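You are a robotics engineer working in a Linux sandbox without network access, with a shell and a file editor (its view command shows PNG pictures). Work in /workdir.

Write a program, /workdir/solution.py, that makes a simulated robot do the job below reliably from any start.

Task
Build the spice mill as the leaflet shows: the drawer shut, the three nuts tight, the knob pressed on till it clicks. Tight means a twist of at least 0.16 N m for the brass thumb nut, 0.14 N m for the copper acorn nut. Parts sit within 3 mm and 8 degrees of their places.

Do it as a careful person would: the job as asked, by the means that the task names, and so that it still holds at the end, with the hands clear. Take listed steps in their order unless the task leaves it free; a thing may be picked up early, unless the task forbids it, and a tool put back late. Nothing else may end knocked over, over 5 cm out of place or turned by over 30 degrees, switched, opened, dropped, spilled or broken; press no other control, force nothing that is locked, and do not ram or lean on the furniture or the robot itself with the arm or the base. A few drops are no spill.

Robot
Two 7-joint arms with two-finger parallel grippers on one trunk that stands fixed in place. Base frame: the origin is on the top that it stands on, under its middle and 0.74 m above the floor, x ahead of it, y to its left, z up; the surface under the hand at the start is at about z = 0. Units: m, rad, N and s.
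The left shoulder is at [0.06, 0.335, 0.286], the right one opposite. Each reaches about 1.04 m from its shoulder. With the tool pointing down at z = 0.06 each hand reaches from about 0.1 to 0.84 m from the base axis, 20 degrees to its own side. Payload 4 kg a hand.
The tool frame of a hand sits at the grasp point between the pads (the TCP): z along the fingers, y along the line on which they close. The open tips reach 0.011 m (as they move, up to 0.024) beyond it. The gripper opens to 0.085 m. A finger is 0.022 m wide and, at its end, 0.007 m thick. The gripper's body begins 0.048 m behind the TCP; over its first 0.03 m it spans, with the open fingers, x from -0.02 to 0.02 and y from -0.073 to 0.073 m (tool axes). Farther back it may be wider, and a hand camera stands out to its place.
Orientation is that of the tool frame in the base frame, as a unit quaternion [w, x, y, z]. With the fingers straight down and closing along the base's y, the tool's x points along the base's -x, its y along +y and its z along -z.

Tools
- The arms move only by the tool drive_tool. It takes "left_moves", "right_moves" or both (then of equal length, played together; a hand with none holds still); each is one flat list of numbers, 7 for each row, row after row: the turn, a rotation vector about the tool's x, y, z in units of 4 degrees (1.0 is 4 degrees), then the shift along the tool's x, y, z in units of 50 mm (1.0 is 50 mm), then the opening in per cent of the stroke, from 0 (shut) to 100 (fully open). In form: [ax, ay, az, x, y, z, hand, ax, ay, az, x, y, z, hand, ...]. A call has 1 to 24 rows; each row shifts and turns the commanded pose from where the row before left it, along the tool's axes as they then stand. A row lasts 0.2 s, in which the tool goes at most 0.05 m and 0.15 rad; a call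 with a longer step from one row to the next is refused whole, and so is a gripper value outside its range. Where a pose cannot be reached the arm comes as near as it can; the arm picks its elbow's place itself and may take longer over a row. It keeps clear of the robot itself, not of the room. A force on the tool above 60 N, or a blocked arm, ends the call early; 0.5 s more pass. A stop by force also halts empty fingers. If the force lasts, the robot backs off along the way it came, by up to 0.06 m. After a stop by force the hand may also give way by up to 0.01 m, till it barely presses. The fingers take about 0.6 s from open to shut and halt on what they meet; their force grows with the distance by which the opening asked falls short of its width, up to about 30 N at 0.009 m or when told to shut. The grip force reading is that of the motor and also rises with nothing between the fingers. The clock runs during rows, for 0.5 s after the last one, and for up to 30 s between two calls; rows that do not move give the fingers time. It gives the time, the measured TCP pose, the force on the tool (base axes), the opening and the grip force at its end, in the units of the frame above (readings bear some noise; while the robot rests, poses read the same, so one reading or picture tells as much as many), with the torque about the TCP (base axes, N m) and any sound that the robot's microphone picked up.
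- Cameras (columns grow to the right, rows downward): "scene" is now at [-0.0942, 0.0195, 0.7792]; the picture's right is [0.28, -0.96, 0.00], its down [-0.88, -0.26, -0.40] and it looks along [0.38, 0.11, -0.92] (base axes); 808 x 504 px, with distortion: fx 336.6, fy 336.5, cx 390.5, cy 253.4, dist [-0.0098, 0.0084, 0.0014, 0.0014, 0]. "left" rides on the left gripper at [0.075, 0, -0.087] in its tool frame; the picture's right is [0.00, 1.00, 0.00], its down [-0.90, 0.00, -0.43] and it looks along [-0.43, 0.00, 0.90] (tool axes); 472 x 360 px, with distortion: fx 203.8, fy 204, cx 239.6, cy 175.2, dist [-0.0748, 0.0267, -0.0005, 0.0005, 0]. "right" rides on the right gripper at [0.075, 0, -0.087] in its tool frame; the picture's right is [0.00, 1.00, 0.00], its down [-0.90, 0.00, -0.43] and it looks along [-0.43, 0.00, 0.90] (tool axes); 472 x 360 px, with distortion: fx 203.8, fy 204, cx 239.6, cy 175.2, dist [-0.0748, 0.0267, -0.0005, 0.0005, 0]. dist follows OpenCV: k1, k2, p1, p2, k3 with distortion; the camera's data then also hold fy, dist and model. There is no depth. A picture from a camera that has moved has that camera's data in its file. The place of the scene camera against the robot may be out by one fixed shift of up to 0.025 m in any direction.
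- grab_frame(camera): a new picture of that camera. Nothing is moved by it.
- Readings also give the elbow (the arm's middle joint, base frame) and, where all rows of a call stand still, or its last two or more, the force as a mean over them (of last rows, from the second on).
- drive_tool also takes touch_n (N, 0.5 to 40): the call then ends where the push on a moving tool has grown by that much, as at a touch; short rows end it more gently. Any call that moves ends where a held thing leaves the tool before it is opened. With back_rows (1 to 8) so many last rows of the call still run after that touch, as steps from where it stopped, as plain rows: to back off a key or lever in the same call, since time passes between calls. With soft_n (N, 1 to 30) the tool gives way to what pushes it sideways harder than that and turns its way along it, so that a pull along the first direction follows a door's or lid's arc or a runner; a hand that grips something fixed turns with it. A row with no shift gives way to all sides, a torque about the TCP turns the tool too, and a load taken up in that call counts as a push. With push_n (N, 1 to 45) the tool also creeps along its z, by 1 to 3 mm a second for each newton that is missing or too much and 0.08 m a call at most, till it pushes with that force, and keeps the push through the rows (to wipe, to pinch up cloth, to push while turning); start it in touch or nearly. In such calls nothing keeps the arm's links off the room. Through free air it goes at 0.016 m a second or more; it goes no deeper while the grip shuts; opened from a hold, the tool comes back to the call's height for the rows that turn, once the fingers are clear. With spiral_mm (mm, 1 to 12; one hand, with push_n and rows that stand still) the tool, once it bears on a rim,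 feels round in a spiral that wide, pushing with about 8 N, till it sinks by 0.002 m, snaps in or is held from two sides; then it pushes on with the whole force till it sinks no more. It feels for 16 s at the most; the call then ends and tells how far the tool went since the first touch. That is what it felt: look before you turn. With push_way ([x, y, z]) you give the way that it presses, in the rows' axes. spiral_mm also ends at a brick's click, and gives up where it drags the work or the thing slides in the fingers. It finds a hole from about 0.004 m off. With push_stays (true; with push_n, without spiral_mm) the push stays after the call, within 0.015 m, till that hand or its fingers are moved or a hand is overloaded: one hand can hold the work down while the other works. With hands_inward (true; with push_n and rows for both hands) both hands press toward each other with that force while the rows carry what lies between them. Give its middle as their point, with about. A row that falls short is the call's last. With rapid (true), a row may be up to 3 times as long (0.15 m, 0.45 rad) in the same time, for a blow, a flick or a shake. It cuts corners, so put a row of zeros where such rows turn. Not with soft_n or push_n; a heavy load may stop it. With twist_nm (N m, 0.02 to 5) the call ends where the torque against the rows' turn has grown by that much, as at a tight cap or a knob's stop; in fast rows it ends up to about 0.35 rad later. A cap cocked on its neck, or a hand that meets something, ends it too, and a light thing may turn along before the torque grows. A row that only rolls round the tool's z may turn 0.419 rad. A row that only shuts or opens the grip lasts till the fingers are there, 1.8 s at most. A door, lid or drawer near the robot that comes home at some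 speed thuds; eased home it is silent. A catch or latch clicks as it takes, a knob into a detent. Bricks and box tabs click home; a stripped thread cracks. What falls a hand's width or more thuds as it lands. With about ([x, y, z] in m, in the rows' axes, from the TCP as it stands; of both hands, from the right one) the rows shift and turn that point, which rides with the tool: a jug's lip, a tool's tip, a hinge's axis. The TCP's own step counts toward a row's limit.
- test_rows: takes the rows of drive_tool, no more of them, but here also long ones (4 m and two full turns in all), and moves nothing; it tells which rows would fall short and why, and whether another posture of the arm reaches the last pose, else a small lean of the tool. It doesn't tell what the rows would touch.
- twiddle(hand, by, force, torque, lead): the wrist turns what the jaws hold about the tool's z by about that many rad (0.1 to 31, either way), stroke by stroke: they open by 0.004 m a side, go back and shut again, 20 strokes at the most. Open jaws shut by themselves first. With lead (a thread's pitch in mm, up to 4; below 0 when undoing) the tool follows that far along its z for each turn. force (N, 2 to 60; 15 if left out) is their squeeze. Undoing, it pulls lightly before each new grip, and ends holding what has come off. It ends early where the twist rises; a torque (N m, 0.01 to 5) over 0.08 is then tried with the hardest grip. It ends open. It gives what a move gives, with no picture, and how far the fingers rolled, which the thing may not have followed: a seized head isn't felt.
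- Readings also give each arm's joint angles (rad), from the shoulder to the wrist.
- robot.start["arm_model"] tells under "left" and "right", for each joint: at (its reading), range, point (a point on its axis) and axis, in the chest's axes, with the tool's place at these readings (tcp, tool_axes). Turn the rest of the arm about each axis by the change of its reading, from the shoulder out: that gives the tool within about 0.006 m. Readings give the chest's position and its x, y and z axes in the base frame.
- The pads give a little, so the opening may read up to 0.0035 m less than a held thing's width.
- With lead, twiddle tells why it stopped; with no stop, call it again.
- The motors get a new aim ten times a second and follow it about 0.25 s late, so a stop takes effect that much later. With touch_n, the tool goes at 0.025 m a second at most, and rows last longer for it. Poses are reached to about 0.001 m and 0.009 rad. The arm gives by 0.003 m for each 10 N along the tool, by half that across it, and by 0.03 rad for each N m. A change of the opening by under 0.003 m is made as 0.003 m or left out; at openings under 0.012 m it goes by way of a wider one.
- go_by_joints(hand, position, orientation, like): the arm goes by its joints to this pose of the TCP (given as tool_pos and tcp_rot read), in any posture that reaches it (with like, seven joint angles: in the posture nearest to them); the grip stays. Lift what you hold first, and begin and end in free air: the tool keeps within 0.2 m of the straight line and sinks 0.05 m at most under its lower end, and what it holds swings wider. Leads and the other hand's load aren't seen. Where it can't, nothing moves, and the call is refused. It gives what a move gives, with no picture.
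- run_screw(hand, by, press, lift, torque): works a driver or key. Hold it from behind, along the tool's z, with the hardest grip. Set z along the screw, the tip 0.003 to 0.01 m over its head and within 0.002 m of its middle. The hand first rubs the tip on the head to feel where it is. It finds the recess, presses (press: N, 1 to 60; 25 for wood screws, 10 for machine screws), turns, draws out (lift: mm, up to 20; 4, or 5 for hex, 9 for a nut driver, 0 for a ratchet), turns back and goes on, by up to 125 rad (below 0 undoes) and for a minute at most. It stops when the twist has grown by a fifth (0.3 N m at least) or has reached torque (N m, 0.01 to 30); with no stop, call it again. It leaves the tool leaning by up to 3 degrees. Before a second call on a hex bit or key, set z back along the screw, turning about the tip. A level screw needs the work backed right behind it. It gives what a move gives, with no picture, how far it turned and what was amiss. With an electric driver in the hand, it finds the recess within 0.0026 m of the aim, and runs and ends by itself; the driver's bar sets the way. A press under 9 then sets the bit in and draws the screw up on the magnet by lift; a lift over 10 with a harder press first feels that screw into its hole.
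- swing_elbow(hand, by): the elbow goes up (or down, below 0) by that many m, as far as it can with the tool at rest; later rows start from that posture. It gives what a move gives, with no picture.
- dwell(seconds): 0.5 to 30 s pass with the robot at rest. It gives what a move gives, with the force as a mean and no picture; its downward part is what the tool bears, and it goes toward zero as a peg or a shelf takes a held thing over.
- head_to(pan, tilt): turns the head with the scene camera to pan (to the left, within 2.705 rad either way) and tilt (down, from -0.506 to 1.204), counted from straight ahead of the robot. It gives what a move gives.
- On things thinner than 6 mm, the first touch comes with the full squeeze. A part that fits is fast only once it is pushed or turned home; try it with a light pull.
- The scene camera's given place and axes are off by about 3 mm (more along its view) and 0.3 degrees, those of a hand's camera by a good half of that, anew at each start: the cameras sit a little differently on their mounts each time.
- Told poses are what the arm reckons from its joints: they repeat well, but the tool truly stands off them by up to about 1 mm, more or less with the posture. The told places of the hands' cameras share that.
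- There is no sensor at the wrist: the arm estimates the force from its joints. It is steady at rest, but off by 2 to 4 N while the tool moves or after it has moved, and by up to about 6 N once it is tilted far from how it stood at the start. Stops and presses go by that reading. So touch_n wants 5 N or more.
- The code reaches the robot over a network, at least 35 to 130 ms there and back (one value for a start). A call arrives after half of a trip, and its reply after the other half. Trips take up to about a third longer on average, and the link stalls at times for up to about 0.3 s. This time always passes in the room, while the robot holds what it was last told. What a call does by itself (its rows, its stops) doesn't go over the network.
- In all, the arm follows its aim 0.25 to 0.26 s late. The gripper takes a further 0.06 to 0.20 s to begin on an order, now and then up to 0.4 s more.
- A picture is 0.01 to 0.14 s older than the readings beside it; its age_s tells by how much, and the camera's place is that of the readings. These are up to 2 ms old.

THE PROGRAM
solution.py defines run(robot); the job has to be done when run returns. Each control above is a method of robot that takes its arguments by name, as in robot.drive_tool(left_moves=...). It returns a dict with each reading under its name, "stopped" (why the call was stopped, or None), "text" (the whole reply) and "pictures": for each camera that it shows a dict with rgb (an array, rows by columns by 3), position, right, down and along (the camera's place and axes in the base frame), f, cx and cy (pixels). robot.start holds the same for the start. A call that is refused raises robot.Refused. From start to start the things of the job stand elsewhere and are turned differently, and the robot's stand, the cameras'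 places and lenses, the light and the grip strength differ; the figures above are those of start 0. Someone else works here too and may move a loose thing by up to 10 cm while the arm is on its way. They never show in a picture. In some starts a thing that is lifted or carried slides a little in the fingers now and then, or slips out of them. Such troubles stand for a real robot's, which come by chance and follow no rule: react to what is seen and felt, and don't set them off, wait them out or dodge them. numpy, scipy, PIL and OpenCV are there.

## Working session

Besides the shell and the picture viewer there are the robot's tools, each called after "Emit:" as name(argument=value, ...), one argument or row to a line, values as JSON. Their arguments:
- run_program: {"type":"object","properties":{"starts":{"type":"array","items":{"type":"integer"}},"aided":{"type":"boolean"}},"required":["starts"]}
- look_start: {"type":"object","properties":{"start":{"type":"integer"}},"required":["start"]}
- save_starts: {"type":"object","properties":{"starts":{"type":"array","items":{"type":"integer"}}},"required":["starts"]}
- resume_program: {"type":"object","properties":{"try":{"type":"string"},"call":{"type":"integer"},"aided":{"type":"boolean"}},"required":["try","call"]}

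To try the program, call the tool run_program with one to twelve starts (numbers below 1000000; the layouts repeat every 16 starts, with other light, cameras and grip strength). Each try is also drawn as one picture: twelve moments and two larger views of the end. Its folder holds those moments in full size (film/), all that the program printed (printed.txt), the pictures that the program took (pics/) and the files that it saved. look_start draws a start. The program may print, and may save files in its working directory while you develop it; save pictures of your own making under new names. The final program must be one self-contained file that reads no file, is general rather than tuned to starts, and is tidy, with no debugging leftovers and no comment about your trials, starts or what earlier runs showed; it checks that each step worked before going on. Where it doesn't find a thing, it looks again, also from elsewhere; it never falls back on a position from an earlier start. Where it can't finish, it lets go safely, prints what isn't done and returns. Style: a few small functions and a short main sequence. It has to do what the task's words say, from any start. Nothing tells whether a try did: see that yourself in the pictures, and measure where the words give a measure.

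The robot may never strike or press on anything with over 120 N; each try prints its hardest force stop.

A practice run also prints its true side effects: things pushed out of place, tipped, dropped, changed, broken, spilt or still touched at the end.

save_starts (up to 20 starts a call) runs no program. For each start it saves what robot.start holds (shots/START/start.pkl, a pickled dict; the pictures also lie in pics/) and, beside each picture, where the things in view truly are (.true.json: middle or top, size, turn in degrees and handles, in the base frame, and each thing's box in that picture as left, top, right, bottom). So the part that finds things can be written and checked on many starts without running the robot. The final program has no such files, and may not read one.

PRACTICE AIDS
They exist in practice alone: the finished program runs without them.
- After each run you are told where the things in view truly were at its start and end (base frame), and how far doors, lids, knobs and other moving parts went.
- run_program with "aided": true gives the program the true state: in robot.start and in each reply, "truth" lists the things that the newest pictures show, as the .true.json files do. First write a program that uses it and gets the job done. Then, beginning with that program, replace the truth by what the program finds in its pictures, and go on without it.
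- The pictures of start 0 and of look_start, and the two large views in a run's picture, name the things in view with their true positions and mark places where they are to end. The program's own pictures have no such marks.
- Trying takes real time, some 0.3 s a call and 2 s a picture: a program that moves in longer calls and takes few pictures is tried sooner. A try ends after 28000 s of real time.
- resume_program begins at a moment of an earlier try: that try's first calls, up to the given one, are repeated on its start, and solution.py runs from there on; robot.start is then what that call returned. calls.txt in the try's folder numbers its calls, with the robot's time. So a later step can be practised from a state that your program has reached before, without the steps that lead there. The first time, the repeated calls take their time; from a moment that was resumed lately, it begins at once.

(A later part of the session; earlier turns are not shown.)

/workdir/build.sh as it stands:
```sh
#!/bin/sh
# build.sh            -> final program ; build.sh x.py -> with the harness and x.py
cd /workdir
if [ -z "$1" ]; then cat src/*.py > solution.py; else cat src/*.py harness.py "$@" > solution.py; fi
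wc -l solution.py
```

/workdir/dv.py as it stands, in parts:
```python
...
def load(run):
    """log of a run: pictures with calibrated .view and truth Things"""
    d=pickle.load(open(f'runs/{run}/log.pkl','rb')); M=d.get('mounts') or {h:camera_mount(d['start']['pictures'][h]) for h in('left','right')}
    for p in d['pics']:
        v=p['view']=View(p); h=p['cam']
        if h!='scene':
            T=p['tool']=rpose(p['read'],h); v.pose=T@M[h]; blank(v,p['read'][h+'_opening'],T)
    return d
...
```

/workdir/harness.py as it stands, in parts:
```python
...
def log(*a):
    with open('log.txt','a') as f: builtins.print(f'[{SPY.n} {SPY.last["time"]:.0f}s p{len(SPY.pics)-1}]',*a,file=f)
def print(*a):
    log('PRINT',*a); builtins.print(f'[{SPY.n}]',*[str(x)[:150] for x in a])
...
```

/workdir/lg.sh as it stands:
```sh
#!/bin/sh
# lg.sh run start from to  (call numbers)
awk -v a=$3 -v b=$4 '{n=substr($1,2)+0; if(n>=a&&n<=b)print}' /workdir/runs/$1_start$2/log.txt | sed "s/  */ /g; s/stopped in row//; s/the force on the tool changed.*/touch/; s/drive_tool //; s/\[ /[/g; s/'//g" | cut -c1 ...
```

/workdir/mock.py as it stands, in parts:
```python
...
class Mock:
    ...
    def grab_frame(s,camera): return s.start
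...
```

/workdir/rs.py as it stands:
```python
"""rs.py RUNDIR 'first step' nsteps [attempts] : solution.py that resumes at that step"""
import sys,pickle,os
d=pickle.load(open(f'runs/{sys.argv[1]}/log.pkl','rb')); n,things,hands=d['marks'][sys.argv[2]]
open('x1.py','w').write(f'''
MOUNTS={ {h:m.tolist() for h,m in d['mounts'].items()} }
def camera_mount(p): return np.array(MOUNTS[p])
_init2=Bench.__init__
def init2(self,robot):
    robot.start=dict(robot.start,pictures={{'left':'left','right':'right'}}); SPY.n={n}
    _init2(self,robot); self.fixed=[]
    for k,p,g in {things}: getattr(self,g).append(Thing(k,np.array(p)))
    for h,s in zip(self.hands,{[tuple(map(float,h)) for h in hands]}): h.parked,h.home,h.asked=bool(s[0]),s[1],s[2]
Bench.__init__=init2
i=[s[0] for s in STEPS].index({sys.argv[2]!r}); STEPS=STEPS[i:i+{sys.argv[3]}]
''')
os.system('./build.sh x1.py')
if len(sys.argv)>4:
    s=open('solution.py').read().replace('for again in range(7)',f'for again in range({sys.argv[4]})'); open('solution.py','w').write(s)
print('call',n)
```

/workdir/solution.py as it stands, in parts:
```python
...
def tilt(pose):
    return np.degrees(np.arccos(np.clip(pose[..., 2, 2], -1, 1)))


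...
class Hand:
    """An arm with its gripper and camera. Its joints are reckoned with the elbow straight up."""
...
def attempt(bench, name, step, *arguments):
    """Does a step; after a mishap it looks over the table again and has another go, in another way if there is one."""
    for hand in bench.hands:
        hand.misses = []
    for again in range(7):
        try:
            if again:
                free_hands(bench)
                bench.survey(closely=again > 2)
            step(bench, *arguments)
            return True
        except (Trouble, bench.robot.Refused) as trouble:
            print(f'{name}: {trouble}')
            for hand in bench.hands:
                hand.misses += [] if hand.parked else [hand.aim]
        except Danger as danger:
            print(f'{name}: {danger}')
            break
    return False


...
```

```bash
cd /workdir && cat src/f_bench.py
```

```text
# ---------------------------------------------------------------- the bench

GENTLY = {'step': 0.003, 'touch_n': 6}
REGRIP, LIKELY, CERTAIN = 5, 0.22, 0.3
SURVEYS = [((-0.36, -0.12, 0.12, 0.36), (-0.36, -0.1)), ((-0.48, -0.24, 0, 0.24, 0.48), (-0.45, -0.25, -0.05))]
OBLIQUE = combos(turn('z', [-30, 0, 30]), np.r_[turn('y', [-12, -25]), turn('z', [180]) @ turn('y', 62)])
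ASKEW = np.array([SAME, *(way @ mm(z=z) @ turn('x', dip) @ inv(way) for way in all_round(30) for z, dip in ((3, 8), (6, 16), (6, 36)))])


class Bench:
    """The two hands and all that is known about the table. The mill is the box and what is fitted to it."""

    def __init__(self, robot):
        self.robot, self.hands = robot, [Hand(robot, side) for side in ('left', 'right')]
        self.fixed, self.loose, self.mill = [Thing('robot', SAME)], [], []
        self.handled = None  # the part that a hand last went for
        self.reserved = []  # room that is kept free on the table
        self.offered = []  # where a part that has been set on the mill, but not yet seen there, should be

    @property
    def things(self):
        return self.fixed + self.loose + self.mill

    @property
    def area(self):
        return self.the('leaflet').pose

    def the(self, kind):
        for thing in self.things:
            if thing.kind == kind:
                return thing
        raise Trouble(f'no {kind} is to be seen')

    def heights(self, *without):
        return Heights([thing for thing in self.things if thing not in without])

    def other(self, hand):
        return self.hands[1 - hand.index]

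    def add_to_mill(self, thing):
        self.loose.remove(thing)
        self.mill.append(thing)
        self.offered = []

    def park(self, hand):
        if not hand.parked:
            with suppress(Trouble):
                hand.travel(hand.tool([hand.home, *READY]), self.heights())
            hand.fold(PARKED)

    def use(self, hand):
        self.park(self.other(hand))
        if hand.parked:
            hand.fold(READY)

    # ------------------------------------------------------------ looking

    def find_bearings(self):
        """Finds the leaflet, which marks the back of the table, and a place of rest for each arm."""
        for hand in self.hands:
            hand.rise(0.42 - hand.pose[2, 3])
        pan, dip = self.robot.start['head pan, tilt']
        for aside in (0, 0.5, -0.5, 0):
            if leaflet := find_leaflet(View(self.robot.grab_frame(camera='scene')['pictures']['scene'])):
                self.fixed.append(Thing('leaflet', upright(leaflet.pose)))
                break
            self.robot.head_to(pan=pan + aside, tilt=dip - 0.2)
        for hand in self.hands:
            hand.home, hand.by_wall = 0.1, moved(inv(self.area), hand.shoulder)[0, 1] > -0.25
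            while (inv(self.area) @ hand.tool([hand.home, *READY]))[1, 3] > 0.03 and hand.home > -0.6:
                hand.home -= 0.05
            hand.fold(PARKED)

    def look_at(self, point, distance, ways=combos(all_round(15), turn('y', [-25, -12, 0, 15, 30]))):
        """Takes a picture of the point, if a hand can get there."""
        heights = self.heights()
        poses = combos(shift(*point), ways, DOWN, shift(*-moved(self.hands[0].mount, np.array([0, 0, distance]))[0]))
        cost = np.array([hand.strain(poses, heights) + hand.parked for hand in self.hands])
        cost += 10 * heights.risk(shift(z=-0.03) @ poses, 1.2 * hand_points(STROKE))
        if np.isinf(cost.min()):
            return []
        hand, pose = self.hands[cost.argmin() // len(poses)], poses[cost.argmin() % len(poses)]
        self.use(hand)
        hand.asked = STROKE
        with suppress(Trouble):
            hand.travel(pose, heights)
        return [hand.look()]

    def survey(self, closely=False):
        """Looks over the whole table, more closely if something is missing, and finds every part anew."""
        views, before = [], [thing for thing in self.loose if thing is not self.handled and tilt(thing.pose) < 3]
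        for across, along in SURVEYS[::-1] if closely else SURVEYS:
            spots = moved(self.area, np.array(list(product(across, along, [0]))))
            for spot in sorted(spots, key=lambda spot: spot[1] / (spot[0] + 0.2)):
                views += self.look_at(spot, 0.33)
            fit(self.the('leaflet'), views, (0.02, 0.02, 0, 0, 0, 0.03), tries=4000)
            search = Search(views, self.fixed, self.area)
            if self.mill:
                self.follow_mill(search.find('box'))
            for thing in self.mill[1:]:
                search.add(thing)
            wanted = Counter([*LOOKS, 'pillar', 'thumb nut']) - Counter(thing.kind for thing in self.mill)
            found = [search.find(kind) for kind in wanted.elements()]
            self.loose = [thing for thing in found if thing]
            if all(found):
                break
        for thing in list(self.loose):
            as_before = not self.handled or any(norm(thing.middle - old.middle) < 0.004 for old in before)
            if thing.kind not in ('box', 'board') and (tilt(thing.pose) > 25 or not as_before) and self.inspect(thing) < LIKELY:
                self.loose.remove(thing)
        for kind in (wanted - Counter(thing.kind for thing in self.loose)).elements():
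            self.loose += self.hunt(kind, views)

    def hunt(self, kind, views):
        """Looks closely for a missing part: on the seat where it was last set, then wherever something odd shows."""
        for seat in self.offered:
            with suppress(Trouble):
                if seat.kind == kind:
                    return [self.find_on_mill(seat)]
        views = views + [view for side in self.the('box').pose @ all_round(90) for view in self.look_at_side(side)]
        ratings = {}
        for thing in Search(views, self.things, self.area).suspects(kind):
            if max(ratings.values(), default=0) < CERTAIN:
                ratings[thing] = self.inspect(thing)
        return [max(ratings, key=ratings.get)] if max(ratings.values(), default=0) > LIKELY else []

    def look_at_side(self, box):
        """Looks at the side that is the front of a box at this pose."""
        return self.look_at(place(box @ mm(0, -50, 45)), 0.25, turn('z', heading(box) + 90) @ OBLIQUE)

    def look_round(self, thing):
        sides = all_round(120)[:, None] @ OBLIQUE
        return [view for ways in sides for view in self.look_at(thing.middle, 0.19, ways) or self.look_at(thing.middle, 0.27, ways)]

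    def inspect(self, thing):
        """Looks closely from three sides at which way up a thing lies, and whether it leans on something. Returns the rating."""
        views, others = self.look_round(thing), set(self.things) - {thing}
        poses = np.concatenate([resting(thing.kind, degrees, 20) for degrees in LOOKS[thing.kind].tilts + LOOKS[thing.kind].rare_tilts])
        poses = shift(*thing.middle[:2]) @ poses
        points = moved(poses, thing.shape.points)
        lifts = np.maximum(self.heights(thing).top[cells(points)] - points[..., 2], 0).max(1)
        poses = [thing.pose, *poses[lifts > 0], *shift(z=lifts) @ poses]
        found, ratings = best_fits([Thing(thing.kind, pose) for pose in poses], views, others)
        leaning = [Thing(thing.kind, guess.pose) for guess in found if lifts.any()]
        found, ratings = found + leaning, [*ratings, *(rate(guess, views, others, 2000, leaning=True) for guess in leaning)]
        if views:  # seen from all sides, a tipped pose is as good a guess as any
            thing.pose = found[np.argmax([rating + 0.01 * len(views) * guess.tipped for guess, rating in zip(found, ratings)])].pose
        return max(ratings) * (thing.shown(views, others) / (thing.shown(views, []) + 10)) ** 0.25

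    def find_on_mill(self, seat):
        """Looks closely from three sides at whether a part sits on its seat or lies askew there."""
        views, ways = self.look_round(seat), mm(y=np.arange(-46, 51, 4)) if seat.kind == 'drawer' else ASKEW
        found, leeway = [Thing(seat.kind, pose) for pose in seat.pose @ ways], (0.002, 0.002, 0.002, 0.05, 0.05, 0.1 * (seat.kind == 'crank'))
        ratings = [fit(thing, views, leeway, others=self.mill) + 0.03 * (thing is found[0]) for thing in found]
        if max(ratings) < 0.18:
            raise Trouble(f'the {seat.kind} is not on the mill')
        return found[np.argmax(ratings)]

    def follow_mill(self, box):
        """Takes over a new pose of the box, which may have been found back to front."""
        if box:
            change = min(box.pose @ all_round(180) @ inv(self.mill[0].pose), key=lambda change: abs(heading(change)))
            for thing in self.mill + self.offered:
                thing.pose = change @ thing.pose

    def fit_mill(self, pose, view):
        """Lays the mill on the picture, from this pose of the box. Returns the rating and the new pose."""
        for leeway in ((0.008, 0.008, 0, 0, 0, 0.08), (0.002, 0.002, 0.002, 0, 0, 0.02)):
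            parts = [Thing(thing.kind, pose @ inv(self.mill[0].pose) @ thing.pose) for thing in self.mill]
            steady = [part for part in parts if part.kind not in ('drawer', 'crank', 'knob')]
            change, rating = align(steady, [view], np.array(leeway), parts + self.loose)
            pose = change @ pose
        return rating, pose

    def see_mill(self, view):
        """Corrects the mill's pose by a picture that shows enough of it, with a wider search if it has been pushed."""
        if sum(part.shown([view], self.things) for part in self.mill) < 200:
            return
        for pushes in ([SAME], combos(mm(*np.mgrid[-24:25:12, -24:25:12]), turn('z', np.arange(-20, 21, 10)))):
            rating, pose = max((self.fit_mill(upright(self.mill[0].pose) @ push, view) for push in pushes), key=lambda found: found[0])
            if rating > 0.22:
                return self.follow_mill(Thing('box', pose))
        raise Trouble('the mill is no longer where it was')

    # ------------------------------------------------------------ planning

    def costs(self, tools, openings, heights):
        """What each of these tool poses costs each hand."""
        cost = np.array([hand.strain(tools, heights) + hand.strain(shift(z=0.07) @ tools, heights) for hand in self.hands]) / 2
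        for opening in np.unique(openings):
            able = np.isfinite(cost).any(0) & (openings == opening)
            sight = moved(tools[able], np.linspace((0.01, 0, 0), place(self.hands[0].mount), 15))
            cost[:, able] += heights.risk(shift(z=0.002) @ tools[able], hand_points(opening)) + 2 * (heights.gap(sight, 2) < 0)
        return cost

    def holds(self, kind, pose, heights):
        """For each hand and grip, the cost and the tool's pose of the best way to hold a part at that pose."""
        tools, count = combos(pose, twins(kind), grips(kind).poses), len(twins(kind))
        cost = self.costs(tools, np.tile(grips(kind).widths, count) + PLAY, heights).reshape(2, count, -1)
        return cost.min(1) + grips(kind).costs / 2, tools[cost.argmin(1) * cost.shape[2] + np.arange(cost.shape[2])]

    def effort(self, thing, *without):
        """What the easiest grip on the thing costs."""
        return self.holds(thing.kind, thing.pose, self.heights(thing, *without))[0].min()

    def free_spots(self, thing):
        """Some roomy places where the thing can lie. One that has tipped over is let go nearly upright, or first on its side."""
        heights = Heights([other for other in self.things if other is not thing] + self.reserved)
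        rests = resting(thing.kind, LOOKS[thing.kind].tilts[0], 45)
        if thing.tipped:
            rests = shift(z=0.003) @ np.concatenate([resting(thing.kind, degrees, 45) for degrees in (20 if 'nut' in thing.kind else 10, 85)])
        poses = combos(self.area, shift(*np.mgrid[-0.45:0.46:0.025, -0.5:-0.08:0.025]), rests)
        middles, points = moved(poses, thing.shape.middle[None])[:, 0], moved(poses, thing.shape.points[::20])
        cost = norm(middles - (0.4, 0, 0), axis=1) + 0.3 * (heights.gap(points, 4) < 0) + 9 * (heights.gap(points, 3) < 0)
        spots = []
        while len(spots) < (48 if thing.tipped else 12) and cost.min() < 9:
            spots.append(poses[cost.argmin()])
            cost[(norm(middles - middles[cost.argmin()], axis=1) < 0.12) & np.isclose(poses, spots[-1])[:, :3, :3].all((1, 2))] = 9
        return spots

    def fetch(self, thing, goals, extra=0):
        """Takes the thing in a grip that suits the goals; sets it down in between if that is better. Returns the hand."""
        for _ in range(4):
            self.make_room(thing)
            heights = self.heights(thing)
            start, tools = self.holds(thing.kind, thing.pose, heights)
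            end = np.mean([self.holds(thing.kind, goal, heights)[0] for goal in goals], 0) + extra
            cost, stop = start + end, None
            for spot in self.free_spots(thing) if cost.min() > end.min() + REGRIP else []:
                between = self.holds(thing.kind, spot, heights)[0]
                detour = start + between + REGRIP + min((between + end).min(), 30)
                if detour.min() < cost.min():
                    cost, stop = detour, spot
            hand = self.pick(thing, cost, tools)
            if stop is None:
                return hand
            self.put_down(hand, stop)
        raise Trouble(f'no grip on the {thing.kind} suits its seat')

    def make_room(self, thing):
        """Puts a neighbour aside if that leaves no good grip on the thing."""
        effort = self.effort(thing)
        near = [other for other in self.loose if other is not thing and other.kind not in ('box', 'board') and effort > REGRIP
                and norm(other.middle - thing.middle) < other.shape.radius + thing.shape.radius + 0.04]
        efforts = [self.effort(thing, other) + self.effort(other) + REGRIP for other in near]
        if min(efforts, default=np.inf) < effort:
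            self.put_aside(near[np.argmin(efforts)])

    def put_aside(self, thing):
        heights = self.heights(thing)
        start, tools = self.holds(thing.kind, thing.pose, heights)
        cost, spot = min(((start + self.holds(thing.kind, spot, heights)[0], spot) for spot in self.free_spots(thing)), key=lambda way: way[0].min())
        self.put_down(self.pick(thing, cost, tools), spot)

    # ------------------------------------------------------------ handling

    def pick(self, thing, cost, tools):
        """Takes the thing in the cheapest of these ways. Returns the hand."""
        if np.isinf(cost.min()):
            raise Trouble(f'the {thing.kind} cannot be gripped where it lies')
        best = np.unravel_index(cost.argmin(), cost.shape)
        hand, grip, heights, width = self.hands[best[0]], inv(thing.pose) @ tools[best], self.heights(), grips(thing.kind).widths[best[1]]
        self.use(hand)
        self.handled = thing
        hand.open_to(STROKE)
        above, turning = hand.headroom(tools[best], heights), 0 if thing.shape.round and tilt(thing.pose) < 10 else 0.08
        for height in (above + 0.05, above):
            hand.travel(shift(z=height) @ thing.pose @ grip, heights)
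            if fit(thing, [hand.look()], (0.005, 0.005, 0, 0, 0, turning), others=self.things) < 0.15:
                raise Trouble(f'the {thing.kind} is no longer where it was')
        hand.asked = min(width + PLAY, STROKE)
        hand.drive(shift(z=above) @ thing.pose @ grip)
        hand.drive(thing.pose @ grip, step=0.005, touch_n=8)
        if norm(place(hand.pose) - place(thing.pose @ grip)) > 0.004:
            raise Trouble(f'the fingers met something on their way to the {thing.kind}')
        hand.settle(thing.pose @ grip)
        hand.open_to(0)
        if abs(hand.opening - width) > 0.004:
            raise Trouble(f'the fingers did not close on the {thing.kind}')
        hand.load, hand.grip, hand.width = thing, inv(grip), width
        hand.grip[[0, 2], 3] = (inv(hand.pose) @ thing.pose)[[0, 2], 3]
        hand.rise(0.02, step=0.007)
        return hand

    def carry(self, hand, goal):
        """Brings the load to just above the goal. Returns how it is turned there, and a picture."""
        thing, heights = hand.load, self.heights(hand.load)
        tools = goal @ twins(thing.kind) @ inv(hand.grip)
        cost = [self.costs(shift(z=lift) @ tools, hand.width + PLAY, heights)[hand.index] + 2000 * lift for lift in (0, 0.006)]
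        if np.isinf(np.min(cost)):
            raise Trouble(f'the {thing.kind} cannot be set down as it is held')
        best = np.argmin(cost) % len(tools)
        hand.travel(shift(z=hand.headroom(tools[best], heights)) @ tools[best], heights)
        return twins(thing.kind)[best], self.see_load(hand)

    def see_load(self, hand):
        """Sees how the load sits in the fingers: about as it was gripped, or where it has slid to. Returns the picture."""
        thing, view, across = hand.load, hand.look(), hand.pose[:3, 1]
        thing.pose, slid = hand.pose @ hand.grip, Thing(thing.kind, shift(z=-0.008) @ hand.pose @ hand.grip)
        frame = shift(*place(hand.pose @ shift(z=0.017))) @ turn('z', np.degrees(np.arctan2(-across[0], across[1])))
        fit(slid, [view], (0.007, 0, 0.013, 0, 0.15, 0), frame=frame, tries=20000)
        tipping = 0.2 if thing.kind == 'ring' else 0.05 * (thing.shape.radius > 0.04 and thing.kind != 'hopper')
        leeway = (0.0025, 0, 0.0008 + 0.002 * (thing.kind in ('spindle', 'ring')), 0, tipping, 0.04 * (thing.kind == 'bridge'))
        as_gripped, as_slid = (fit(guess, [view], leeway, frame=frame, tries=4000) for guess in (thing, slid))
        if as_slid > as_gripped + 0.16:
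            thing.pose = slid.pose
        hand.grip = inv(hand.pose) @ shift(*-0.0005 * frame[:3, 0]) @ thing.pose  # blur makes a near thing seem smaller, so farther
        return view

    def lower(self, hand, goal):
        """Lowers the load from straight above till it bears. Returns how far above the goal it then is."""
        tool = goal @ inv(hand.grip)
        hand.settle(shift(z=hand.pose[2, 3] - tool[2, 3] - 0.008) @ tool)
        hand.drive(shift(z=-0.002) @ tool, **GENTLY)
        return hand.pose[2, 3] - tool[2, 3]

    def let_go(self, hand):
        """Opens the fingers a little and draws them away upward."""
        if hand.load:
            hand.load.pose, hand.load = hand.pose @ hand.grip, None
        hand.open_to(hand.opening + PLAY)
        hand.rise(hand.headroom(hand.pose, self.heights()), step=0.01)
        hand.open_to(STROKE)

    def put_down(self, hand, spot):
        thing, self.offered = hand.load, []
        if self.lower(hand, spot @ self.carry(hand, spot)[0]) > 0.007:
            raise Trouble(f'the {thing.kind} met something as it was set down')
        self.let_go(hand)
        thing.pose = upright(spot) if tilt(spot) < 25 else spot
        fit(thing, [hand.look()], (0.008, 0.008, 0, 0, 0, 0.1), others=self.things)
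        if tilt(spot) > 5 and thing.kind != 'spindle':
            self.inspect(thing)
```

```bash
cd /workdir && cat src/a_geom.py src/b_shapes.py && cat harness.py
```

```text
"""Builds the spice mill of the leaflet with two arms.

Each part has a small 3-D model. It is found by laying the model's edges over those in the
pictures, gripped in a way that also suits its seat, and lowered there by touch.
Poses are 4 x 4 matrices in the base frame; shapes are written in mm, all else in m.
"""
from collections import Counter, namedtuple
from contextlib import contextmanager, nullcontext, suppress
from dataclasses import dataclass
from functools import lru_cache
from itertools import product

import cv2
import numpy as np
from numpy.linalg import inv, norm
from scipy.spatial import KDTree
from scipy.spatial.transform import Rotation


class Trouble(Exception):
    """A step did not turn out as it should."""


class Danger(Exception):
    """The room is not as it seemed, so the work must not go on."""


# ---------------------------------------------------------------- poses

def shift(x=0.0, y=0.0, z=0.0):
    """A translation, or an array of them."""
    xyz = np.stack(np.broadcast_arrays(x, y, z), -1)
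    pose = np.tile(np.eye(4), xyz.shape[:-1] + (1, 1))
    pose[..., :3, 3] = xyz
    return pose


def mm(x=0, y=0, z=0):
    return shift(*(np.divide(value, 1000) for value in (x, y, z)))


def motion(six):
    """The pose(s) for x, y, z and a rotation vector."""
    six = np.asarray(six, float)
    pose = shift(*six.T[:3])
    pose[..., :3, :3] = Rotation.from_rotvec(six[..., 3:]).as_matrix()
    return pose


def turn(axis, degrees):
    """A rotation about 'x', 'y' or 'z', or an array of them."""
    return motion(np.multiply.outer(np.radians(degrees), np.eye(6)[3 + 'xyz'.index(axis)]))


def combos(*sets):
    """Every product of one pose from each set."""
    poses = np.eye(4)[None]
    for more in sets:
        poses = (poses[:, None] @ np.reshape(more, (1, -1, 4, 4))).reshape(-1, 4, 4)
    return poses


def moved(pose, points):
    return points @ np.swapaxes(pose[..., :3, :3], -1, -2) + pose[..., None, :3, 3]


def place(pose):
    return pose[..., :3, 3]


def heading(pose):
    return np.degrees(np.arctan2(pose[..., 1, 0], pose[..., 0, 0]))


def tilt(pose):
    return np.degrees(np.arccos(np.clip(pose[..., 2, 2], -1, 1)))


def rotvec(pose):
    return Rotation.from_matrix(pose[..., :3, :3]).as_rotvec()


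def unit(vectors):
    return vectors / (norm(vectors, axis=-1, keepdims=True) + 1e-12)


def all_round(step):
    return turn('z', np.arange(0, 360, step))


def level(pose):
    return shift(*place(pose)) @ turn('z', heading(pose))


def upright(pose):
    """The pose set level on the table."""
    return shift(z=-pose[2, 3]) @ level(pose)


def rolled_level(pose):
    """The pose turned about its z till its x is level."""
    return pose @ turn('z', -np.degrees(np.arctan2(pose[2, 0], pose[2, 1])))


SAME = np.eye(4)
DOWN = turn('y', 180)


# ---------------------------------------------------------------- shapes

CORNERS = [(1, 1), (-1, 1), (-1, -1), (1, -1)]


def loft(section, rings, x=0, y=0):
    """A solid as a grid of corners: the section scaled to each ring (half x, half y, z)."""
    return np.array([[(x + a * u, y + b * v, z) for u, v in section] for a, b, z in rings]) / 1000


def lathe(*profile, x=0, y=0):
    angles = np.arange(24) * np.pi / 12
    circle = 1.006 * np.c_[np.cos(angles), np.sin(angles)]
    return loft(circle, [(r, r, z) for r, z in profile], x, y)


def rod(radius, foot, top, x=0, y=0):
    return lathe((0, foot), (radius, foot), (radius, top), (0, top), x=x, y=y)


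def block(wide, deep, foot, top, x=0, y=0, wall=0):
    """A block, or with a wall an open tray."""
    a, b = wide / 2, deep / 2
    lid = [(a - wall, b - wall, top), (a - wall, b - wall, wall), (0, 0, wall)] if wall else [(0, 0, top)]
    return loft(CORNERS, [(0, 0, foot), (a, b, foot), (a, b, top)] + lid, x, y)


def solid_edges(grid):
    """Each edge as its two ends and the normals of the two faces that meet there."""
    ahead = np.roll(grid, -1, 1)
    normal = unit(np.cross(ahead[1:] - grid[:-1], grid[1:] - ahead[:-1]))
    return np.concatenate([np.stack([grid[1:], ahead[1:], normal, np.roll(normal, -1, 0)], 2),
                           np.stack([grid[:-1], grid[1:], normal, np.roll(normal, 1, 1)], 2)]).reshape(-1, 4, 3)


def edge_samples(solids, lines, spacing):
    """The edges cut into short stretches. Drawn lines get opposite normals, and so always show."""
    edges = [edge for grid in solids for edge in solid_edges(grid)]
    edges += [np.array([a, b, (1, 1, 1), (-1, -1, -1)]) / 1000 for line in lines for a, b in zip(line, line[1:])]
    for a, b, left, right in edges:
        count = int(np.ceil(norm(b - a) / spacing))
        for i in range(count):
            yield a + (b - a) * (i + 0.5) / count, (b - a) / count, left, right


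def quads(grid):
    ahead = np.roll(grid, -1, 1)
    return np.stack([grid[:-1], ahead[:-1], ahead[1:], grid[1:]], 2).reshape(-1, 4, 3)


def surface(faces, spacing):
    """Points all over the faces."""
    points = []
    for a, b, c, d in faces:
        across, up = (2 + int(length / spacing) for length in (max(norm(b - a), norm(c - d)), norm(d - a)))
        points.append(np.linspace(np.linspace(a, b, across), np.linspace(d, c, across), up).reshape(-1, 3))
    points = np.concatenate(points)
    return points[np.unique(np.round(points * 2 / spacing), axis=0, return_index=True)[1]]


def hidden(points, eye, triangles):
    """Which points lie behind one of the triangles, seen from the eye."""
    corners = triangles - eye
    corners = corners[np.linalg.det(corners) < -1e-13]
    weights = np.float32(points - eye) @ np.float32(inv(corners).transpose(2, 1, 0))
    return ((weights.min(0) > 0) & (weights.sum(0) > 1.006)).any(1)


class Shape:
    def __init__(self, *solids, lines=(), spacing=0.002):
        faces = np.reshape([face for grid in solids for face in quads(grid)], (-1, 4, 3))
        self.triangles = np.concatenate([faces[:, [0, 1, 2]], faces[:, [0, 2, 3]]])
        self.edges = np.array(list(edge_samples(solids, lines, 1.5 * spacing)))
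        self.points = surface(faces, spacing) if solids else self.edges[:, 0]
        self.middle = (self.points.min(0) + self.points.max(0)) / 2
        self.round = len(solids) == 1 and solids[0].shape[1] > 4
        self.ends = np.array([self.points.min(0), self.points.max(0)]) * (not self.round, not self.round, 1)
        self.radius = norm(self.points - self.middle, axis=1).max()

    def outline(self, eye):
        """Points, stretches and weights of the outlines and creases seen from the eye."""
        point, stretch, left, right = self.edges.transpose(1, 0, 2)
        shown = [((eye - point) * normal).sum(1) > 0 for normal in (left, right)]
        crease = shown[0] & shown[1] & ((left * right).sum(1) < 0.4)
        weight = (shown[0] != shown[1]) + 0.4 * crease
        keep = np.flatnonzero(weight)
        keep = keep[~hidden(point[keep], eye, self.triangles)]
        return point[keep], stretch[keep], weight[keep]


POSTS = [(60, 330), (60, -330), (-10, 0)]
SHEET = moved(turn('x', 62), block(420, 297, 0, 2, y=150))
PAPER = place(turn('x', 62) @ np.r_[mm([-120, -90, 10, 35, 60, 180], 40), mm([-120, -40, 40, 125, 190], 110), mm([-120, -38], 228), mm([0, 60, 120, 180], 280)])
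INK = place(combos(turn('x', 62), np.r_[mm([-39, 118], 42), mm([-158, -79, 0, 80], 122), mm([-158, -79, 0, 81, 163], 212)], mm([-8, 8])))
AROUND = 1.1 * np.linspace(SHEET[1], np.roll(SHEET[1], 1, 0), 5, endpoint=False).reshape(-1, 3) - 0.1 * SHEET[0, 0]
PILLAR_HALF = [(3.6, 0), (8.5, 0), (8.5, 2), (6, 7), (6, 11.5), (8, 19)]
OPEN_FINGER = np.array([
    [(10.76, 49.48, -25), (10.61, 49.28, 6)], [(10.7, 44.05, -25), (10.7, 44.05, 6)],
    [(6, 42.66, 10.74), (-6, 42.66, 10.74)], [(-10.71, 42.73, 5), (-10.76, 42.64, -25)],
    [(9.19, 8.26, -48), (9.05, 15.52, -48)], [(5.5, 0.77, -47.92), (8.93, 7.47, -48)],
    [(19.52, 29.68, -48.97), (19.5, 20.4, -59.88)], [(19.47, 36.7, -58), (19.49, 31.29, -64.41)],
    [(13.31, 71.26, -47.91), (13.62, 71.64, -41.67)]])
SHAPES = {
    'open hand': Shape(lines=[*OPEN_FINGER, *OPEN_FINGER * (1, -1, 1)], spacing=0.001),
    'box': Shape(block(132, 113, 0, 8), block(117, 100, 8, 62), block(127, 107, 62, 72), rod(20, 71.9, 72.1),
                 rod(3, 72, 127, x=50), rod(3, 72, 127, x=-50)),
    'drawer': Shape(block(56, 89, 0, 32, y=11.5, wall=4), block(68, 6, 0, 39, y=-36),
                    moved(turn('x', 90), lathe((0, 39), (3, 39), (3, 47), (7, 50), (7, 53), (4, 56), (0, 56), y=20))),
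    'spindle': Shape(lathe((0, 0), (2.5, 1.5), (2.5, 8), (14.6, 8), (13.1, 15), (9.2, 22.7), (5.9, 28.5), (4.6, 28.5),
                           (4.6, 97), (4.2, 106), (3, 106), (3, 111), (0, 113))),
    'ring': Shape(lathe((16.3, 0), (18.8, 0), (18.8, 11.5), (24.1, 11.5), (24.1, 22), (16.55, 22), (16.3, 0))),
    'hopper': Shape(lathe((24.5, 0), (27, 0), (27, 10), (32, 22), (35.5, 33), (35.5, 37), (33.5, 37), (30, 22),
                          (25, 10), (16.5, 9), (16.5, 7), (24.5, 7), (24.5, 0))),
    'pillar': Shape(lathe(*PILLAR_HALF, *[(r, 41 - z) for r, z in PILLAR_HALF[::-1]], (3.6, 0))),
    'bridge': Shape(*[lathe((r, 0), (10, 0), (10, 8), (r, 8), (r, 0), x=x) for x, r in ((-50, 3.7), (0, 6), (50, 3.7))],
                    block(36, 13.5, 0, 7, x=25), block(36, 13.5, 0, 7, x=-25)),
    'thumb nut': Shape(lathe((0, 9), (3, 9), (3, 0), (8, 0), (8, 4.3), (11.3, 4.3), (11.3, 12), (10.2, 14.3), (0, 15.2))),
    'crank': Shape(block(18, 18, 0, 9), block(58, 12, 0, 6, x=37), rod(9, 0, 9, x=72), rod(3, 9, 24, x=72),
                   lines=3 * [[(3.75 * u, 3.75 * v, 9.2) for u, v in CORNERS + CORNERS[:1]]]),
    'acorn nut': Shape(lathe((0, 9), (3, 9), (3, 0), (10, 0), (10, 11.5), (9.3, 13.2), (7.7, 19), (4.5, 22.7), (0, 24))),
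    'knob': Shape(lathe((0, 0), (8.2, 0), (8.2, 6.7), (11, 12.5), (13.8, 18.2), (13.8, 23), (12.3, 26.2), (7, 30), (0, 31.2))),
    'board': Shape(block(170, 140, 0, 8), block(7, 80, 8, 18, x=-45, y=-25), block(7, 80, 8, 18, x=20, y=-25),
                   rod(17, 8, 22, x=50, y=45), spacing=0.003),
    'leaflet': Shape(SHEET, spacing=0.004),
    'robot': Shape(*[rod(55, 0, 400, x, y) for x, y in POSTS], spacing=0.005),
}




import pickle, time, builtins, traceback, sys
np.set_printoptions(precision=4, suppress=True, linewidth=170)
NAMES={'wooden mill box':'box','small wooden drawer':'drawer','steel burr spindle':'spindle','iron burr ring':'ring','brass hopper':'hopper','brass bridge bar':'bridge','copper pillar':'pillar','steel crank':'crank','brass thumb nut':'thumb nut','copper acorn nut':'acorn nut','black crank knob':'knob','wooden parts board':'board','leaflet':'leaflet'}
SPY=None
def log(*a):
    with open('log.txt','a') as f: builtins.print(f'[{SPY.n} {SPY.last["time"]:.0f}s p{len(SPY.pics)-1}]',*a,file=f)
def print(*a):
    log('PRINT',*a); builtins.print(f'[{SPY.n}]',*[str(x)[:150] for x in a])
class Spy:
    def __init__(s,robot):
        s.r=robot; s.start=robot.start; s.Refused=robot.Refused; s.last=robot.start; s.pics=[]; s.n=0; s.drift=0; s.bench=None; s.marks={}
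    def __getattr__(s,name):
        def f(**k):
            s.n+=1
            r=getattr(s.r,name)(**k)
            if name=='grab_frame':
                p=dict(r['pictures'][k['camera']]); p.update(cam=k['camera'],n=s.n,truth=r.get('truth'),read={a:b for a,b in s.last.items() if a not in('pictures','text','truth','arm_model')},
                    why=[x.name for x in traceback.extract_stack()][-6:-2],things=[(t.kind,t.pose.copy(),t in s.bench.mill) for t in s.bench.things],
                    loads={h.side:(h.load.kind,h.grip.copy()) for h in s.bench.hands if h.load})
                s.pics.append(p)
            elif name!='test_rows':
                s.last=r; h=k.get('hand') or ('left' if 'left_moves' in k else 'right')
                if r['stopped'] or name=='twiddle' or 'push_n' in k: log('  ',name,h,{a:b for a,b in k.items() if a in('push_n','spiral_mm','touch_n')},r[h+'_tool_pos'],r[h+'_ft_force'],r[h+'_opening'],str(r['stopped'])[:100],r.get('fingers rolled',''),r.get('strokes',''),r[h+'_joint angles'][6] if name=='twiddle' else '',r.get(f'the {h} tool went since the first touch',''))
                if name=='twiddle' and 'truth' in r:
                    s.n+=1; T=s.r.grab_frame(camera=h)['truth']; N=[x for x in T if 'nut' in x['name']]
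                    if N: x=min(N,key=lambda x:norm(np.subtract(x['centre'],r[h+'_tool_pos']))); log('   true nut',x['yaw'],x['centre'][2],[(y['name'][-5:],y['yaw']) for y in T if y['name'][-3:] in('box','ank')],r[h+'_torque'][2])
                for l in r['text'].split('\n'):
                    if 'heard' in l: log('  ',l)
                q=r[h+'_joint angles']
                if s.bench and len(s.bench.fixed)>1:
                    room=0.21-moved(inv(s.bench.area),np.array(r[h+'_elbow']))[0,1]
                    if room<0.105: log('   WALL',name,h,round(room,3),q,r[h+'_tool_pos'])
                if name=='swing_elbow' or abs(q[6])>3.03 or abs(q[5])>2.03: log('   joints',name,h,q)
                if abs(q[2])>max(0.8,s.drift+0.2) and s.n>6: s.drift=abs(q[2]); log('   drift',h,q)
            return r
        return f
def versus(t):
    T=[x for x in (SPY.pics[-1]['truth'] or []) if NAMES.get(x['name'])==t.kind] if SPY.pics else []
    if not T: return ''
    x=min(T,key=lambda x:norm(t.middle-x['centre']))
    return f"err {(1000*(t.middle-x['centre'])).round(1)}"+('' if t.shape.round else f" yaw {(heading(t.pose)-x['yaw']+90)%360-90:.1f}")+(f" tilt {tilt(t.pose):.1f}/{x['tilt']}" if x['tilt'] or tilt(t.pose)>1 else '')
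_align=align
def align(things,views,*a,**k):
    c,r=_align(things,views,*a,**k); who=[x.name for x in traceback.extract_stack()[-4:-1] if x.name!='fit'][-1]
    if who not in('rate','rate_leaning','<genexpr>','camera_mount','see_load','find_leaflet','<listcomp>','<lambda>','fit_mill','see_crank','see_drawer','find_on_mill'):
        t=Thing(things[0].kind,c@things[0].pose)
        log('  ',who,t.kind,f'{r:.2f} moved',(1000*(t.middle-things[0].middle)).round(1),f'{np.degrees(norm(rotvec(c))):.1f}',versus(t))
    return c,r
def wrap(cls,name,show):
    f=getattr(cls,name)
    def g(self,*a,**k):
        r=f(self,*a,**k); log(' ',name,*show(self,r,*a)); return r
    setattr(cls,name,g)
wrap(Bench,'pick',lambda b,h,t,c,tools:(t.kind,h.side,f'cost {c.min():.1f} tilt {180-tilt(h.pose):.0f} w {h.opening} F {h.reading[h.side+"_grasp_force"]}',place(h.pose)))
wrap(Bench,'lower',lambda b,r,h,g:(f'left {1000*r:.1f} tilt {180-tilt(h.pose):.0f}',))
wrap(Bench,'put_down',lambda b,r,h,s:(place(s),))
wrap(Bench,'survey',lambda b,r:(len(b.loose)+len(b.mill),))
wrap(Bench,'inspect',lambda b,r,t:(t.kind,f'tilt {tilt(t.pose):.0f} r {r:.2f}',versus(t)))
_fm=Bench.fit_mill; RT=[]
def fm(*a): r=_fm(*a); RT.append(r[0]); return r
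Bench.fit_mill=fm
def rt(): s=f'{max(RT,default=0):.2f}'+(f' WIDE {RT[0]:.2f}' if len(RT)>1 else ''); RT.clear(); return s
wrap(Bench,'see_mill',lambda b,r,v:(rt(),*map(versus,b.mill[:1])))
wrap(Bench,'find_on_mill',lambda b,r,s:(r.kind,(1000*(r.middle-s.middle)).round(1),versus(r)))
wrap(Bench,'see_load',lambda b,r,h:(h.load.kind,'=',versus(h.load)))
wrap(Bench,'hunt',lambda b,r,k,v:(k,[versus(t) for t in r]))
wrap(Bench,'find_bearings',lambda b,r:(versus(b.the('leaflet')),))
class G: see_crank=see_crank; see_drawer=see_drawer
wrap(G,'see_crank',lambda b,r,v:(round(r,1),versus(b.the('crank')))); see_crank=G.see_crank
wrap(G,'see_drawer',lambda b,r,v:(round(1000*r,1),versus(b.the('drawer')))); see_drawer=G.see_drawer
_init=Bench.__init__
def init(self,robot): _init(self,robot); SPY.bench=self
Bench.__init__=init
_attempt=attempt
STEPS[1]=(STEPS[1][0],Bench.survey)
def attempt(bench,name,*a):
    log('STEP',name); SPY.marks[name]=(SPY.n,[(t.kind,t.pose.tolist(),g) for g in('fixed','loose','mill','reserved') for t in getattr(bench,g)],[(h.parked,h.home,h.asked) for h in bench.hands])
    return _attempt(bench,name,*a)
_run=run
def run(robot):
    global SPY
    SPY=Spy(robot)
    try: _run(SPY)
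    except Exception: log(traceback.format_exc()); print('CRASH',traceback.format_exc()[-140:])
    finally:
        log('END cpu',time.process_time())
        pickle.dump(dict(start=SPY.start,pics=SPY.pics,marks=SPY.marks,mounts={h.side:h.mount for h in SPY.bench.hands}),open('log.pkl','wb'))
```

```bash
cd /workdir && ./lg.sh 046 88 645 668 260; echo; ./lg.sh 046 80 266 280 260; echo; ./lg.sh 046 92 212 228 260
```

```text
[648 1303s p77] see_mill 0.41 err [-0.1 1.3 -0.7] yaw -0.4
[648 1303s p77] fit_part thumb nut 0.46 moved [0.2 0.2 -0.2] 0.0 err [-0.1 1.1 1.1]
[648 1303s p77] STEP second thumb nut tight
[652 1310s p78] see_mill 0.36 err [-0.2 0.9 -0.3] yaw -0.4
[658 1329s p78] right {} [0.5684, -0.1827, 0.1293] [2.3, -0.3, 0.4] 0.0  7 (right hand): the arm was blocked (hand on something outside); the commanded pose i 
[658 1329s p78] PRINT second thumb nut tight: the right arm was held up on its way

[271 574s p41] pick spindle left cost 13.2 tilt 17 w 0.01 F 43.2 [0.0746 -0.1296 0.0486]
[273 582s p41] joints left [0.997, 1.339, -1.332, 1.218, 1.316, 2.047, -0.215]
[273 582s p41] drift left [0.997, 1.339, -1.332, 1.218, 1.316, 2.047, -0.215]
[274 583s p41] joints left [0.998, 1.339, -1.332, 1.218, 1.316, 2.049, -0.215]
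[275 583s p41] PRINT spindle in: the left arm was held up on its way
[278 588s p41] joints swing_elbow left [1.335, 0.887, -0.255, 1.417, 0.581, 1.415, 0.138]

[214 365s p31] pick drawer left cost 36.5 tilt 15 w 0.056 F 27.5 [0.1022 -0.0766 0.0523]
[218 371s p32] see_load drawer = err [0.6 0.8 -0.1] yaw 0.6 tilt 7.7/11
[223 376s p32] left {touch_n: 6} [0.0799, -0.0359, 0.0476] [5.3, -0.6, 2.9] 0.056  2 (left hand): touch
[223 376s p32] lower left 15.3 tilt 7
[223 376s p32] PRINT drawer in and shut: the drawer met something as it was set down
[228 381s p33] see_load drawer = err [-0.3 0.4 -0.1] yaw -0.3 tilt 7.9/13
```

```bash
cd /workdir && ./lg.sh 046 92 150 300 220; ls runs/046_start92 runs/046_start92/film; sed -n '650,664p' runs/046_start88/calls.txt | cut -c1-300
```

```text
[152 269s p24] see_load box = err [1.1 -0.1 -0.1] yaw 0.2
[157 274s p24] lower left -0.1 tilt 0
[161 278s p25] put_down box 0.46 moved [-0.3 -0.4 0. ] 0.3 err [-0.3 -0.4 -0.5] yaw 0.3
[161 278s p25] put_down [0.36 0.12 0. ]
[161 278s p25] STEP drawer in and shut
[163 281s p25] joints swing_elbow left [0.347, 0.489, -0.386, 1.906, 0.253, 0.798, 1.482]
[173 303s p26] pick drawer 0.36 moved [3.8 -1.1 0. ] 0.3 err [1.8 -0.3 -0.3] yaw 0.3
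[177 306s p27] pick drawer 0.36 moved [-0.1 0.1 0. ] 0.5 err [1.8 -0.3 -0.3] yaw -0.1
[181 312s p27] pick drawer right cost 36.5 tilt 15 w 0.056 F 27.1 [0.1768 0.294 0.0512]
[185 318s p28] see_load drawer = err [1.3 1.8 1.3] yaw -0.6 tilt 0.5/1
[190 323s p28] right {touch_n: 6} [0.1021, -0.0779, 0.0314] [-0.3, -1.6, -0.1] 0.056  5 (right hand): touch
[190 323s p28] lower left 0.5 tilt 16
[194 328s p29] put_down drawer 0.29 moved [-3.4 -2.9 0. ] 0.2 err [-0.2 -0.3 -0.5] yaw -0.1
[194 328s p29] put_down [0.1112 -0.0694 0. ]
[206 356s p30] pick drawer 0.36 moved [2.5 2.7 0. ] 0.3 err [2.3 2.4 -0.5] yaw 0.2
[210 359s p31] pick drawer 0.31 moved [-0.7 0.3 0. ] 0.1 err [1.6 2.7 -0.5] yaw 0.3
[214 365s p31] pick drawer left cost 36.5 tilt 15 w 0.056 F 27.5 [0.1022 -0.0766 0.0523]
[218 371s p32] see_load drawer = err [0.6 0.8 -0.1] yaw 0.6 tilt 7.7/11
[223 376s p32] left {touch_n: 6} [0.0799, -0.0359, 0.0476] [5.3, -0.6, 2.9] 0.056  2 (left hand): touch
[223 376s p32] lower left 15.3 tilt 7
[223 376s p32] PRINT drawer in and shut: the drawer met something as it was set down
[228 381s p33] see_load drawer = err [-0.3 0.4 -0.1] yaw -0.3 tilt 7.9/13
[232 386s p33] left {touch_n: 6} [0.071, -0.1438, 0.0352] [1.1, 0.8, 0.5] 0.056  6 (left hand): touch
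[232 386s p33] lower left 3.4 tilt 1
[236 390s p34] put_down drawer 0.39 moved [2.4 0. 0. ] 0.2 err [-0.1 0.2 -0.5] yaw -0.1
[236 390s p34] put_down [0.0844 -0.1438 0. ]
[277 458s p42] survey leaflet 0.43 moved [-0.6 -2.3 0. ] 0.1 
[282 503s p42] joints swing_elbow left [1.527, 0.707, -0.168, 1.552, 0.311, 1.052, 0.686]
[293 517s p45] inspect drawer tilt 0 r 0.35 err [-0.2 0.1 0.4] yaw 0.0
runs/046_start92:
calls.txt
film
film.png
log.pkl
log.txt
pics
printed.txt
solution.py

runs/046_start92/film:
00_0s.png
01_50s.png
02_128s.png
03_203s.png
04_319s.png
05_511s.png
06_832s.png
07_1037s.png
08_1288s.png
09_1594s.png
10_1988s.png
11_2357s.png
650 1309.6 s drive_tool
651 1310.4 s drive_tool
652 1310.5 s grab_frame
653 1311.9 s drive_tool
654 1316.5 s drive_tool
655 1319.0 s go_by_joints
656 1320.5 s drive_tool
657 1325.9 s drive_tool
658 1328.9 s drive_tool
659 1329.9 s drive_tool
660 1330.7 s drive_tool
661 1332.1 s drive_tool
662 1333.0 s drive_tool
663 1338.4 s drive_tool
664 1339.8 s drive_tool
```

```bash
cd /workdir && ./lg.sh 046 88 658 720 220 | head -40; ./lg.sh 046 80 255 330 200 | head -50
```

```text
[658 1329s p78] right {} [0.5684, -0.1827, 0.1293] [2.3, -0.3, 0.4] 0.0  7 (right hand): the arm was blocked (hand on something outside); the commanded pose i 
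[658 1329s p78] PRINT second thumb nut tight: the right arm was held up on its way
[709 1418s p86] survey leaflet 0.44 moved [0. 0. 0.] 0.0 
[709 1418s p86] survey 14
[716 1446s p87] see_mill 0.40 err [0.2 1.2 -0.8] yaw -0.5
[256 560s p39] joints swing_elbow left [1.272, 0.688, -0.38, 1.59, 0.297, 1.187, 0.998]
[259 563s p40] pick spindle 0.34 moved [0.2 -0.2 0. ] 0.3 err [-0.9 0.5 -0.6] tilt 96.9/97
[263 566s p41] pick spindle 0.33 moved [0.3 -3. 0. ] 3.4 err [-0.6 -2.5 -0.6] tilt 96.9/97
[271 574s p41] pick spindle left cost 13.2 tilt 17 w 0.01 F 43.2 [0.0746 -0.1296 0.0486]
[273 582s p41] joints left [0.997, 1.339, -1.332, 1.218, 1.316, 2.047, -0.215]
[273 582s p41] drift left [0.997, 1.339, -1.332, 1.218, 1.316, 2.047, -0.215]
[274 583s p41] joints left [0.998, 1.339, -1.332, 1.218, 1.316, 2.049, -0.215]
[275 583s p41] PRINT spindle in: the left arm was held up on its way
[278 588s p41] joints swing_elbow left [1.335, 0.887, -0.255, 1.417, 0.581, 1.415, 0.138]
[282 597s p42] see_load spindle = err [-1.8 1.6 -0.8] tilt 95.6/97
[287 602s p42] lower left -1.2 tilt 8
[291 606s p43] put_down spindle 0.35 moved [2.5 -0.3 0. ] 1.8 err [2.4 0.7 0.2] tilt 97.0/97
[291 606s p43] put_down [0.3458 0.2243 0.0171]
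[330 674s p51] survey leaflet 0.44 moved [-0.3 0.1 0. ] 0.0 
```

```bash
cd /workdir && cat > t60.py <<'E'
import pickle,numpy as np
np.set_printoptions(precision=3,suppress=True)
d=pickle.load(open('runs/046_start88/log.pkl','rb'))
n,things,hands=d['marks']['second thumb nut tight']
for k,p,g in things:
    p=np.array(p); print(k,g,p[:3,3],np.degrees(np.arctan2(p[1,0],p[0,0])).round())
print(hands)
E
python t60.py; cat runs/046_start88/printed.txt; ls runs/046_start88/film; python rs.py 046_start88 'second thumb nut tight' 1 1
```

```text
robot fixed [0. 0. 0.] 0.0
leaflet fixed [0.494 0.316 0.   ] -82.0
board loose [ 0.386  0.034 -0.   ] -84.0
crank loose [0.275 0.142 0.001] 141.0
knob loose [ 0.084  0.182 -0.   ] 100.0
acorn nut loose [0.187 0.014 0.   ] 98.0
box mill [ 0.459 -0.117 -0.   ] 16.0
drawer mill [ 0.463 -0.133  0.008] 16.0
spindle mill [ 0.459 -0.117  0.046] 16.0
ring mill [ 0.459 -0.117  0.06 ] 16.0
hopper mill [ 0.459 -0.117  0.075] 16.0
pillar mill [ 0.507 -0.103  0.072] 16.0
pillar mill [ 0.411 -0.13   0.072] 16.0
bridge mill [ 0.459 -0.117  0.113] 16.0
thumb nut mill [ 0.507 -0.103  0.121] 16.0
thumb nut mill [ 0.411 -0.13   0.127] 16.0
[(False, 0.1, 0.0853), (True, 0.1, 0.0853)]
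[129] drawer in and shut: the drawer is no longer where it was
[658] second thumb nut tight: the right arm was held up on its way
00_0s.png
01_50s.png
02_126s.png
03_214s.png
04_334s.png
05_552s.png
06_764s.png
07_991s.png
08_1221s.png
09_1525s.png
10_1881s.png
11_2222s.png
1767 solution.py
call 648
```

```bash
cd /workdir && cat > x3.py <<'E'
_call=Hand.call
def call(self,name,**k):
    try: return _call(self,name,**k)
    finally:
        r=self.reading; s=self.side
        log('   CALL',s,name,len(k.get(s+'_moves',[]))//7,r[s+'_tool_pos'],round(180-tilt(self.pose)),r[s+'_joint angles'],r[s+'_elbow'],r[s+'_ft_force'])
        if 'blocked' in str(r['stopped']):
            log(r['text'])
            for c in('scene','left','right'): self.robot.grab_frame(camera=c)
Hand.call=call
E
./build.sh x1.py x3.py; sed -i 's/for again in range(7)/for again in range(1)/' solution.py
```

```text
1777 solution.py
```

Emit:
resume_program(
  try="046_start88",
  call=648,
  aided=true,
)

```text
start 88: the program ran to its end; ended at 1359 s after 29 calls; force stops 0; side effects: none; picture: runs/047_start88/film.png
truly, at the start (base frame, m): wooden mill box middle [0.193, 0.281, 0.064], turned -172.0 degrees; small wooden drawer middle [0.253, 0.461, 0.02], turned 135.0 degrees; steel burr spindle middle [0.218, 0.141, 0.01], turned 34.0 degrees; iron burr ring middle [0.403, 0.481, 0.011], turned -63.0 degrees; brass hopper middle [0.212, 0.668, 0.019], turned -60.0 degrees; brass bridge bar middle [0.337, 0.041, 0.022], turned -84.0 degrees; copper pillar middle [0.359, 0.566, 0.02], turned -166.0 degrees; copper pillar middle [0.422, 0.235, 0.02], turned -144.0 degrees; steel crank middle [0.247, 0.165, 0.012], turned 142.0 degrees; brass thumb nut middle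 [0.34, 0.268, 0.008], turned 174.0 degrees; brass thumb nut middle [0.388, 0.306, 0.008], turned 133.0 degrees; copper acorn nut middle [0.187, 0.012, 0.012], turned -75.0 degrees; black crank knob middle [0.083, 0.181, 0.016], turned -41.0 degrees; wooden parts board middle [0.386, 0.034, 0.011], turned -84.0 degrees; leaflet middle [0.589, 0.33, 0.133], turned -82.0 degrees
truly, at the end (base frame, m): wooden mill box middle [0.459, -0.118, 0.064], turned 16.0 degrees; small wooden drawer middle [0.464, -0.135, 0.028], turned 16.0 degrees; steel burr spindle middle [0.459, -0.117, 0.102], turned 42.0 degrees; iron burr ring middle [0.459, -0.117, 0.071], turned -122.0 degrees; brass hopper middle [0.46, -0.117, 0.094], turned 142.0 degrees; brass bridge bar middle [0.459, -0.117, 0.117], turned -164.0 degrees; copper pillar middle [0.411, -0.13, 0.092], turned 172.0 degrees; copper pillar middle [0.506, -0.103, 0.092], turned 179.0 degrees; steel crank middle [0.247, 0.165, 0.012], turned 142.0 degrees; brass thumb nut middle [0.507, -0.104, 0.128], turned -149.0 degrees; brass thumb nut middle [0.411, -0.131, 0.133], turned 152.0 degrees; copper acorn nut middle [0.187, 0.012, 0.012], turned -75.0 degrees; black crank knob middle [0.083, 0.181, 0.016], turned -41.0 degrees
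[661] second thumb nut tight: the right arm was held up on its way
[661] Not done: second thumb nut tight
```

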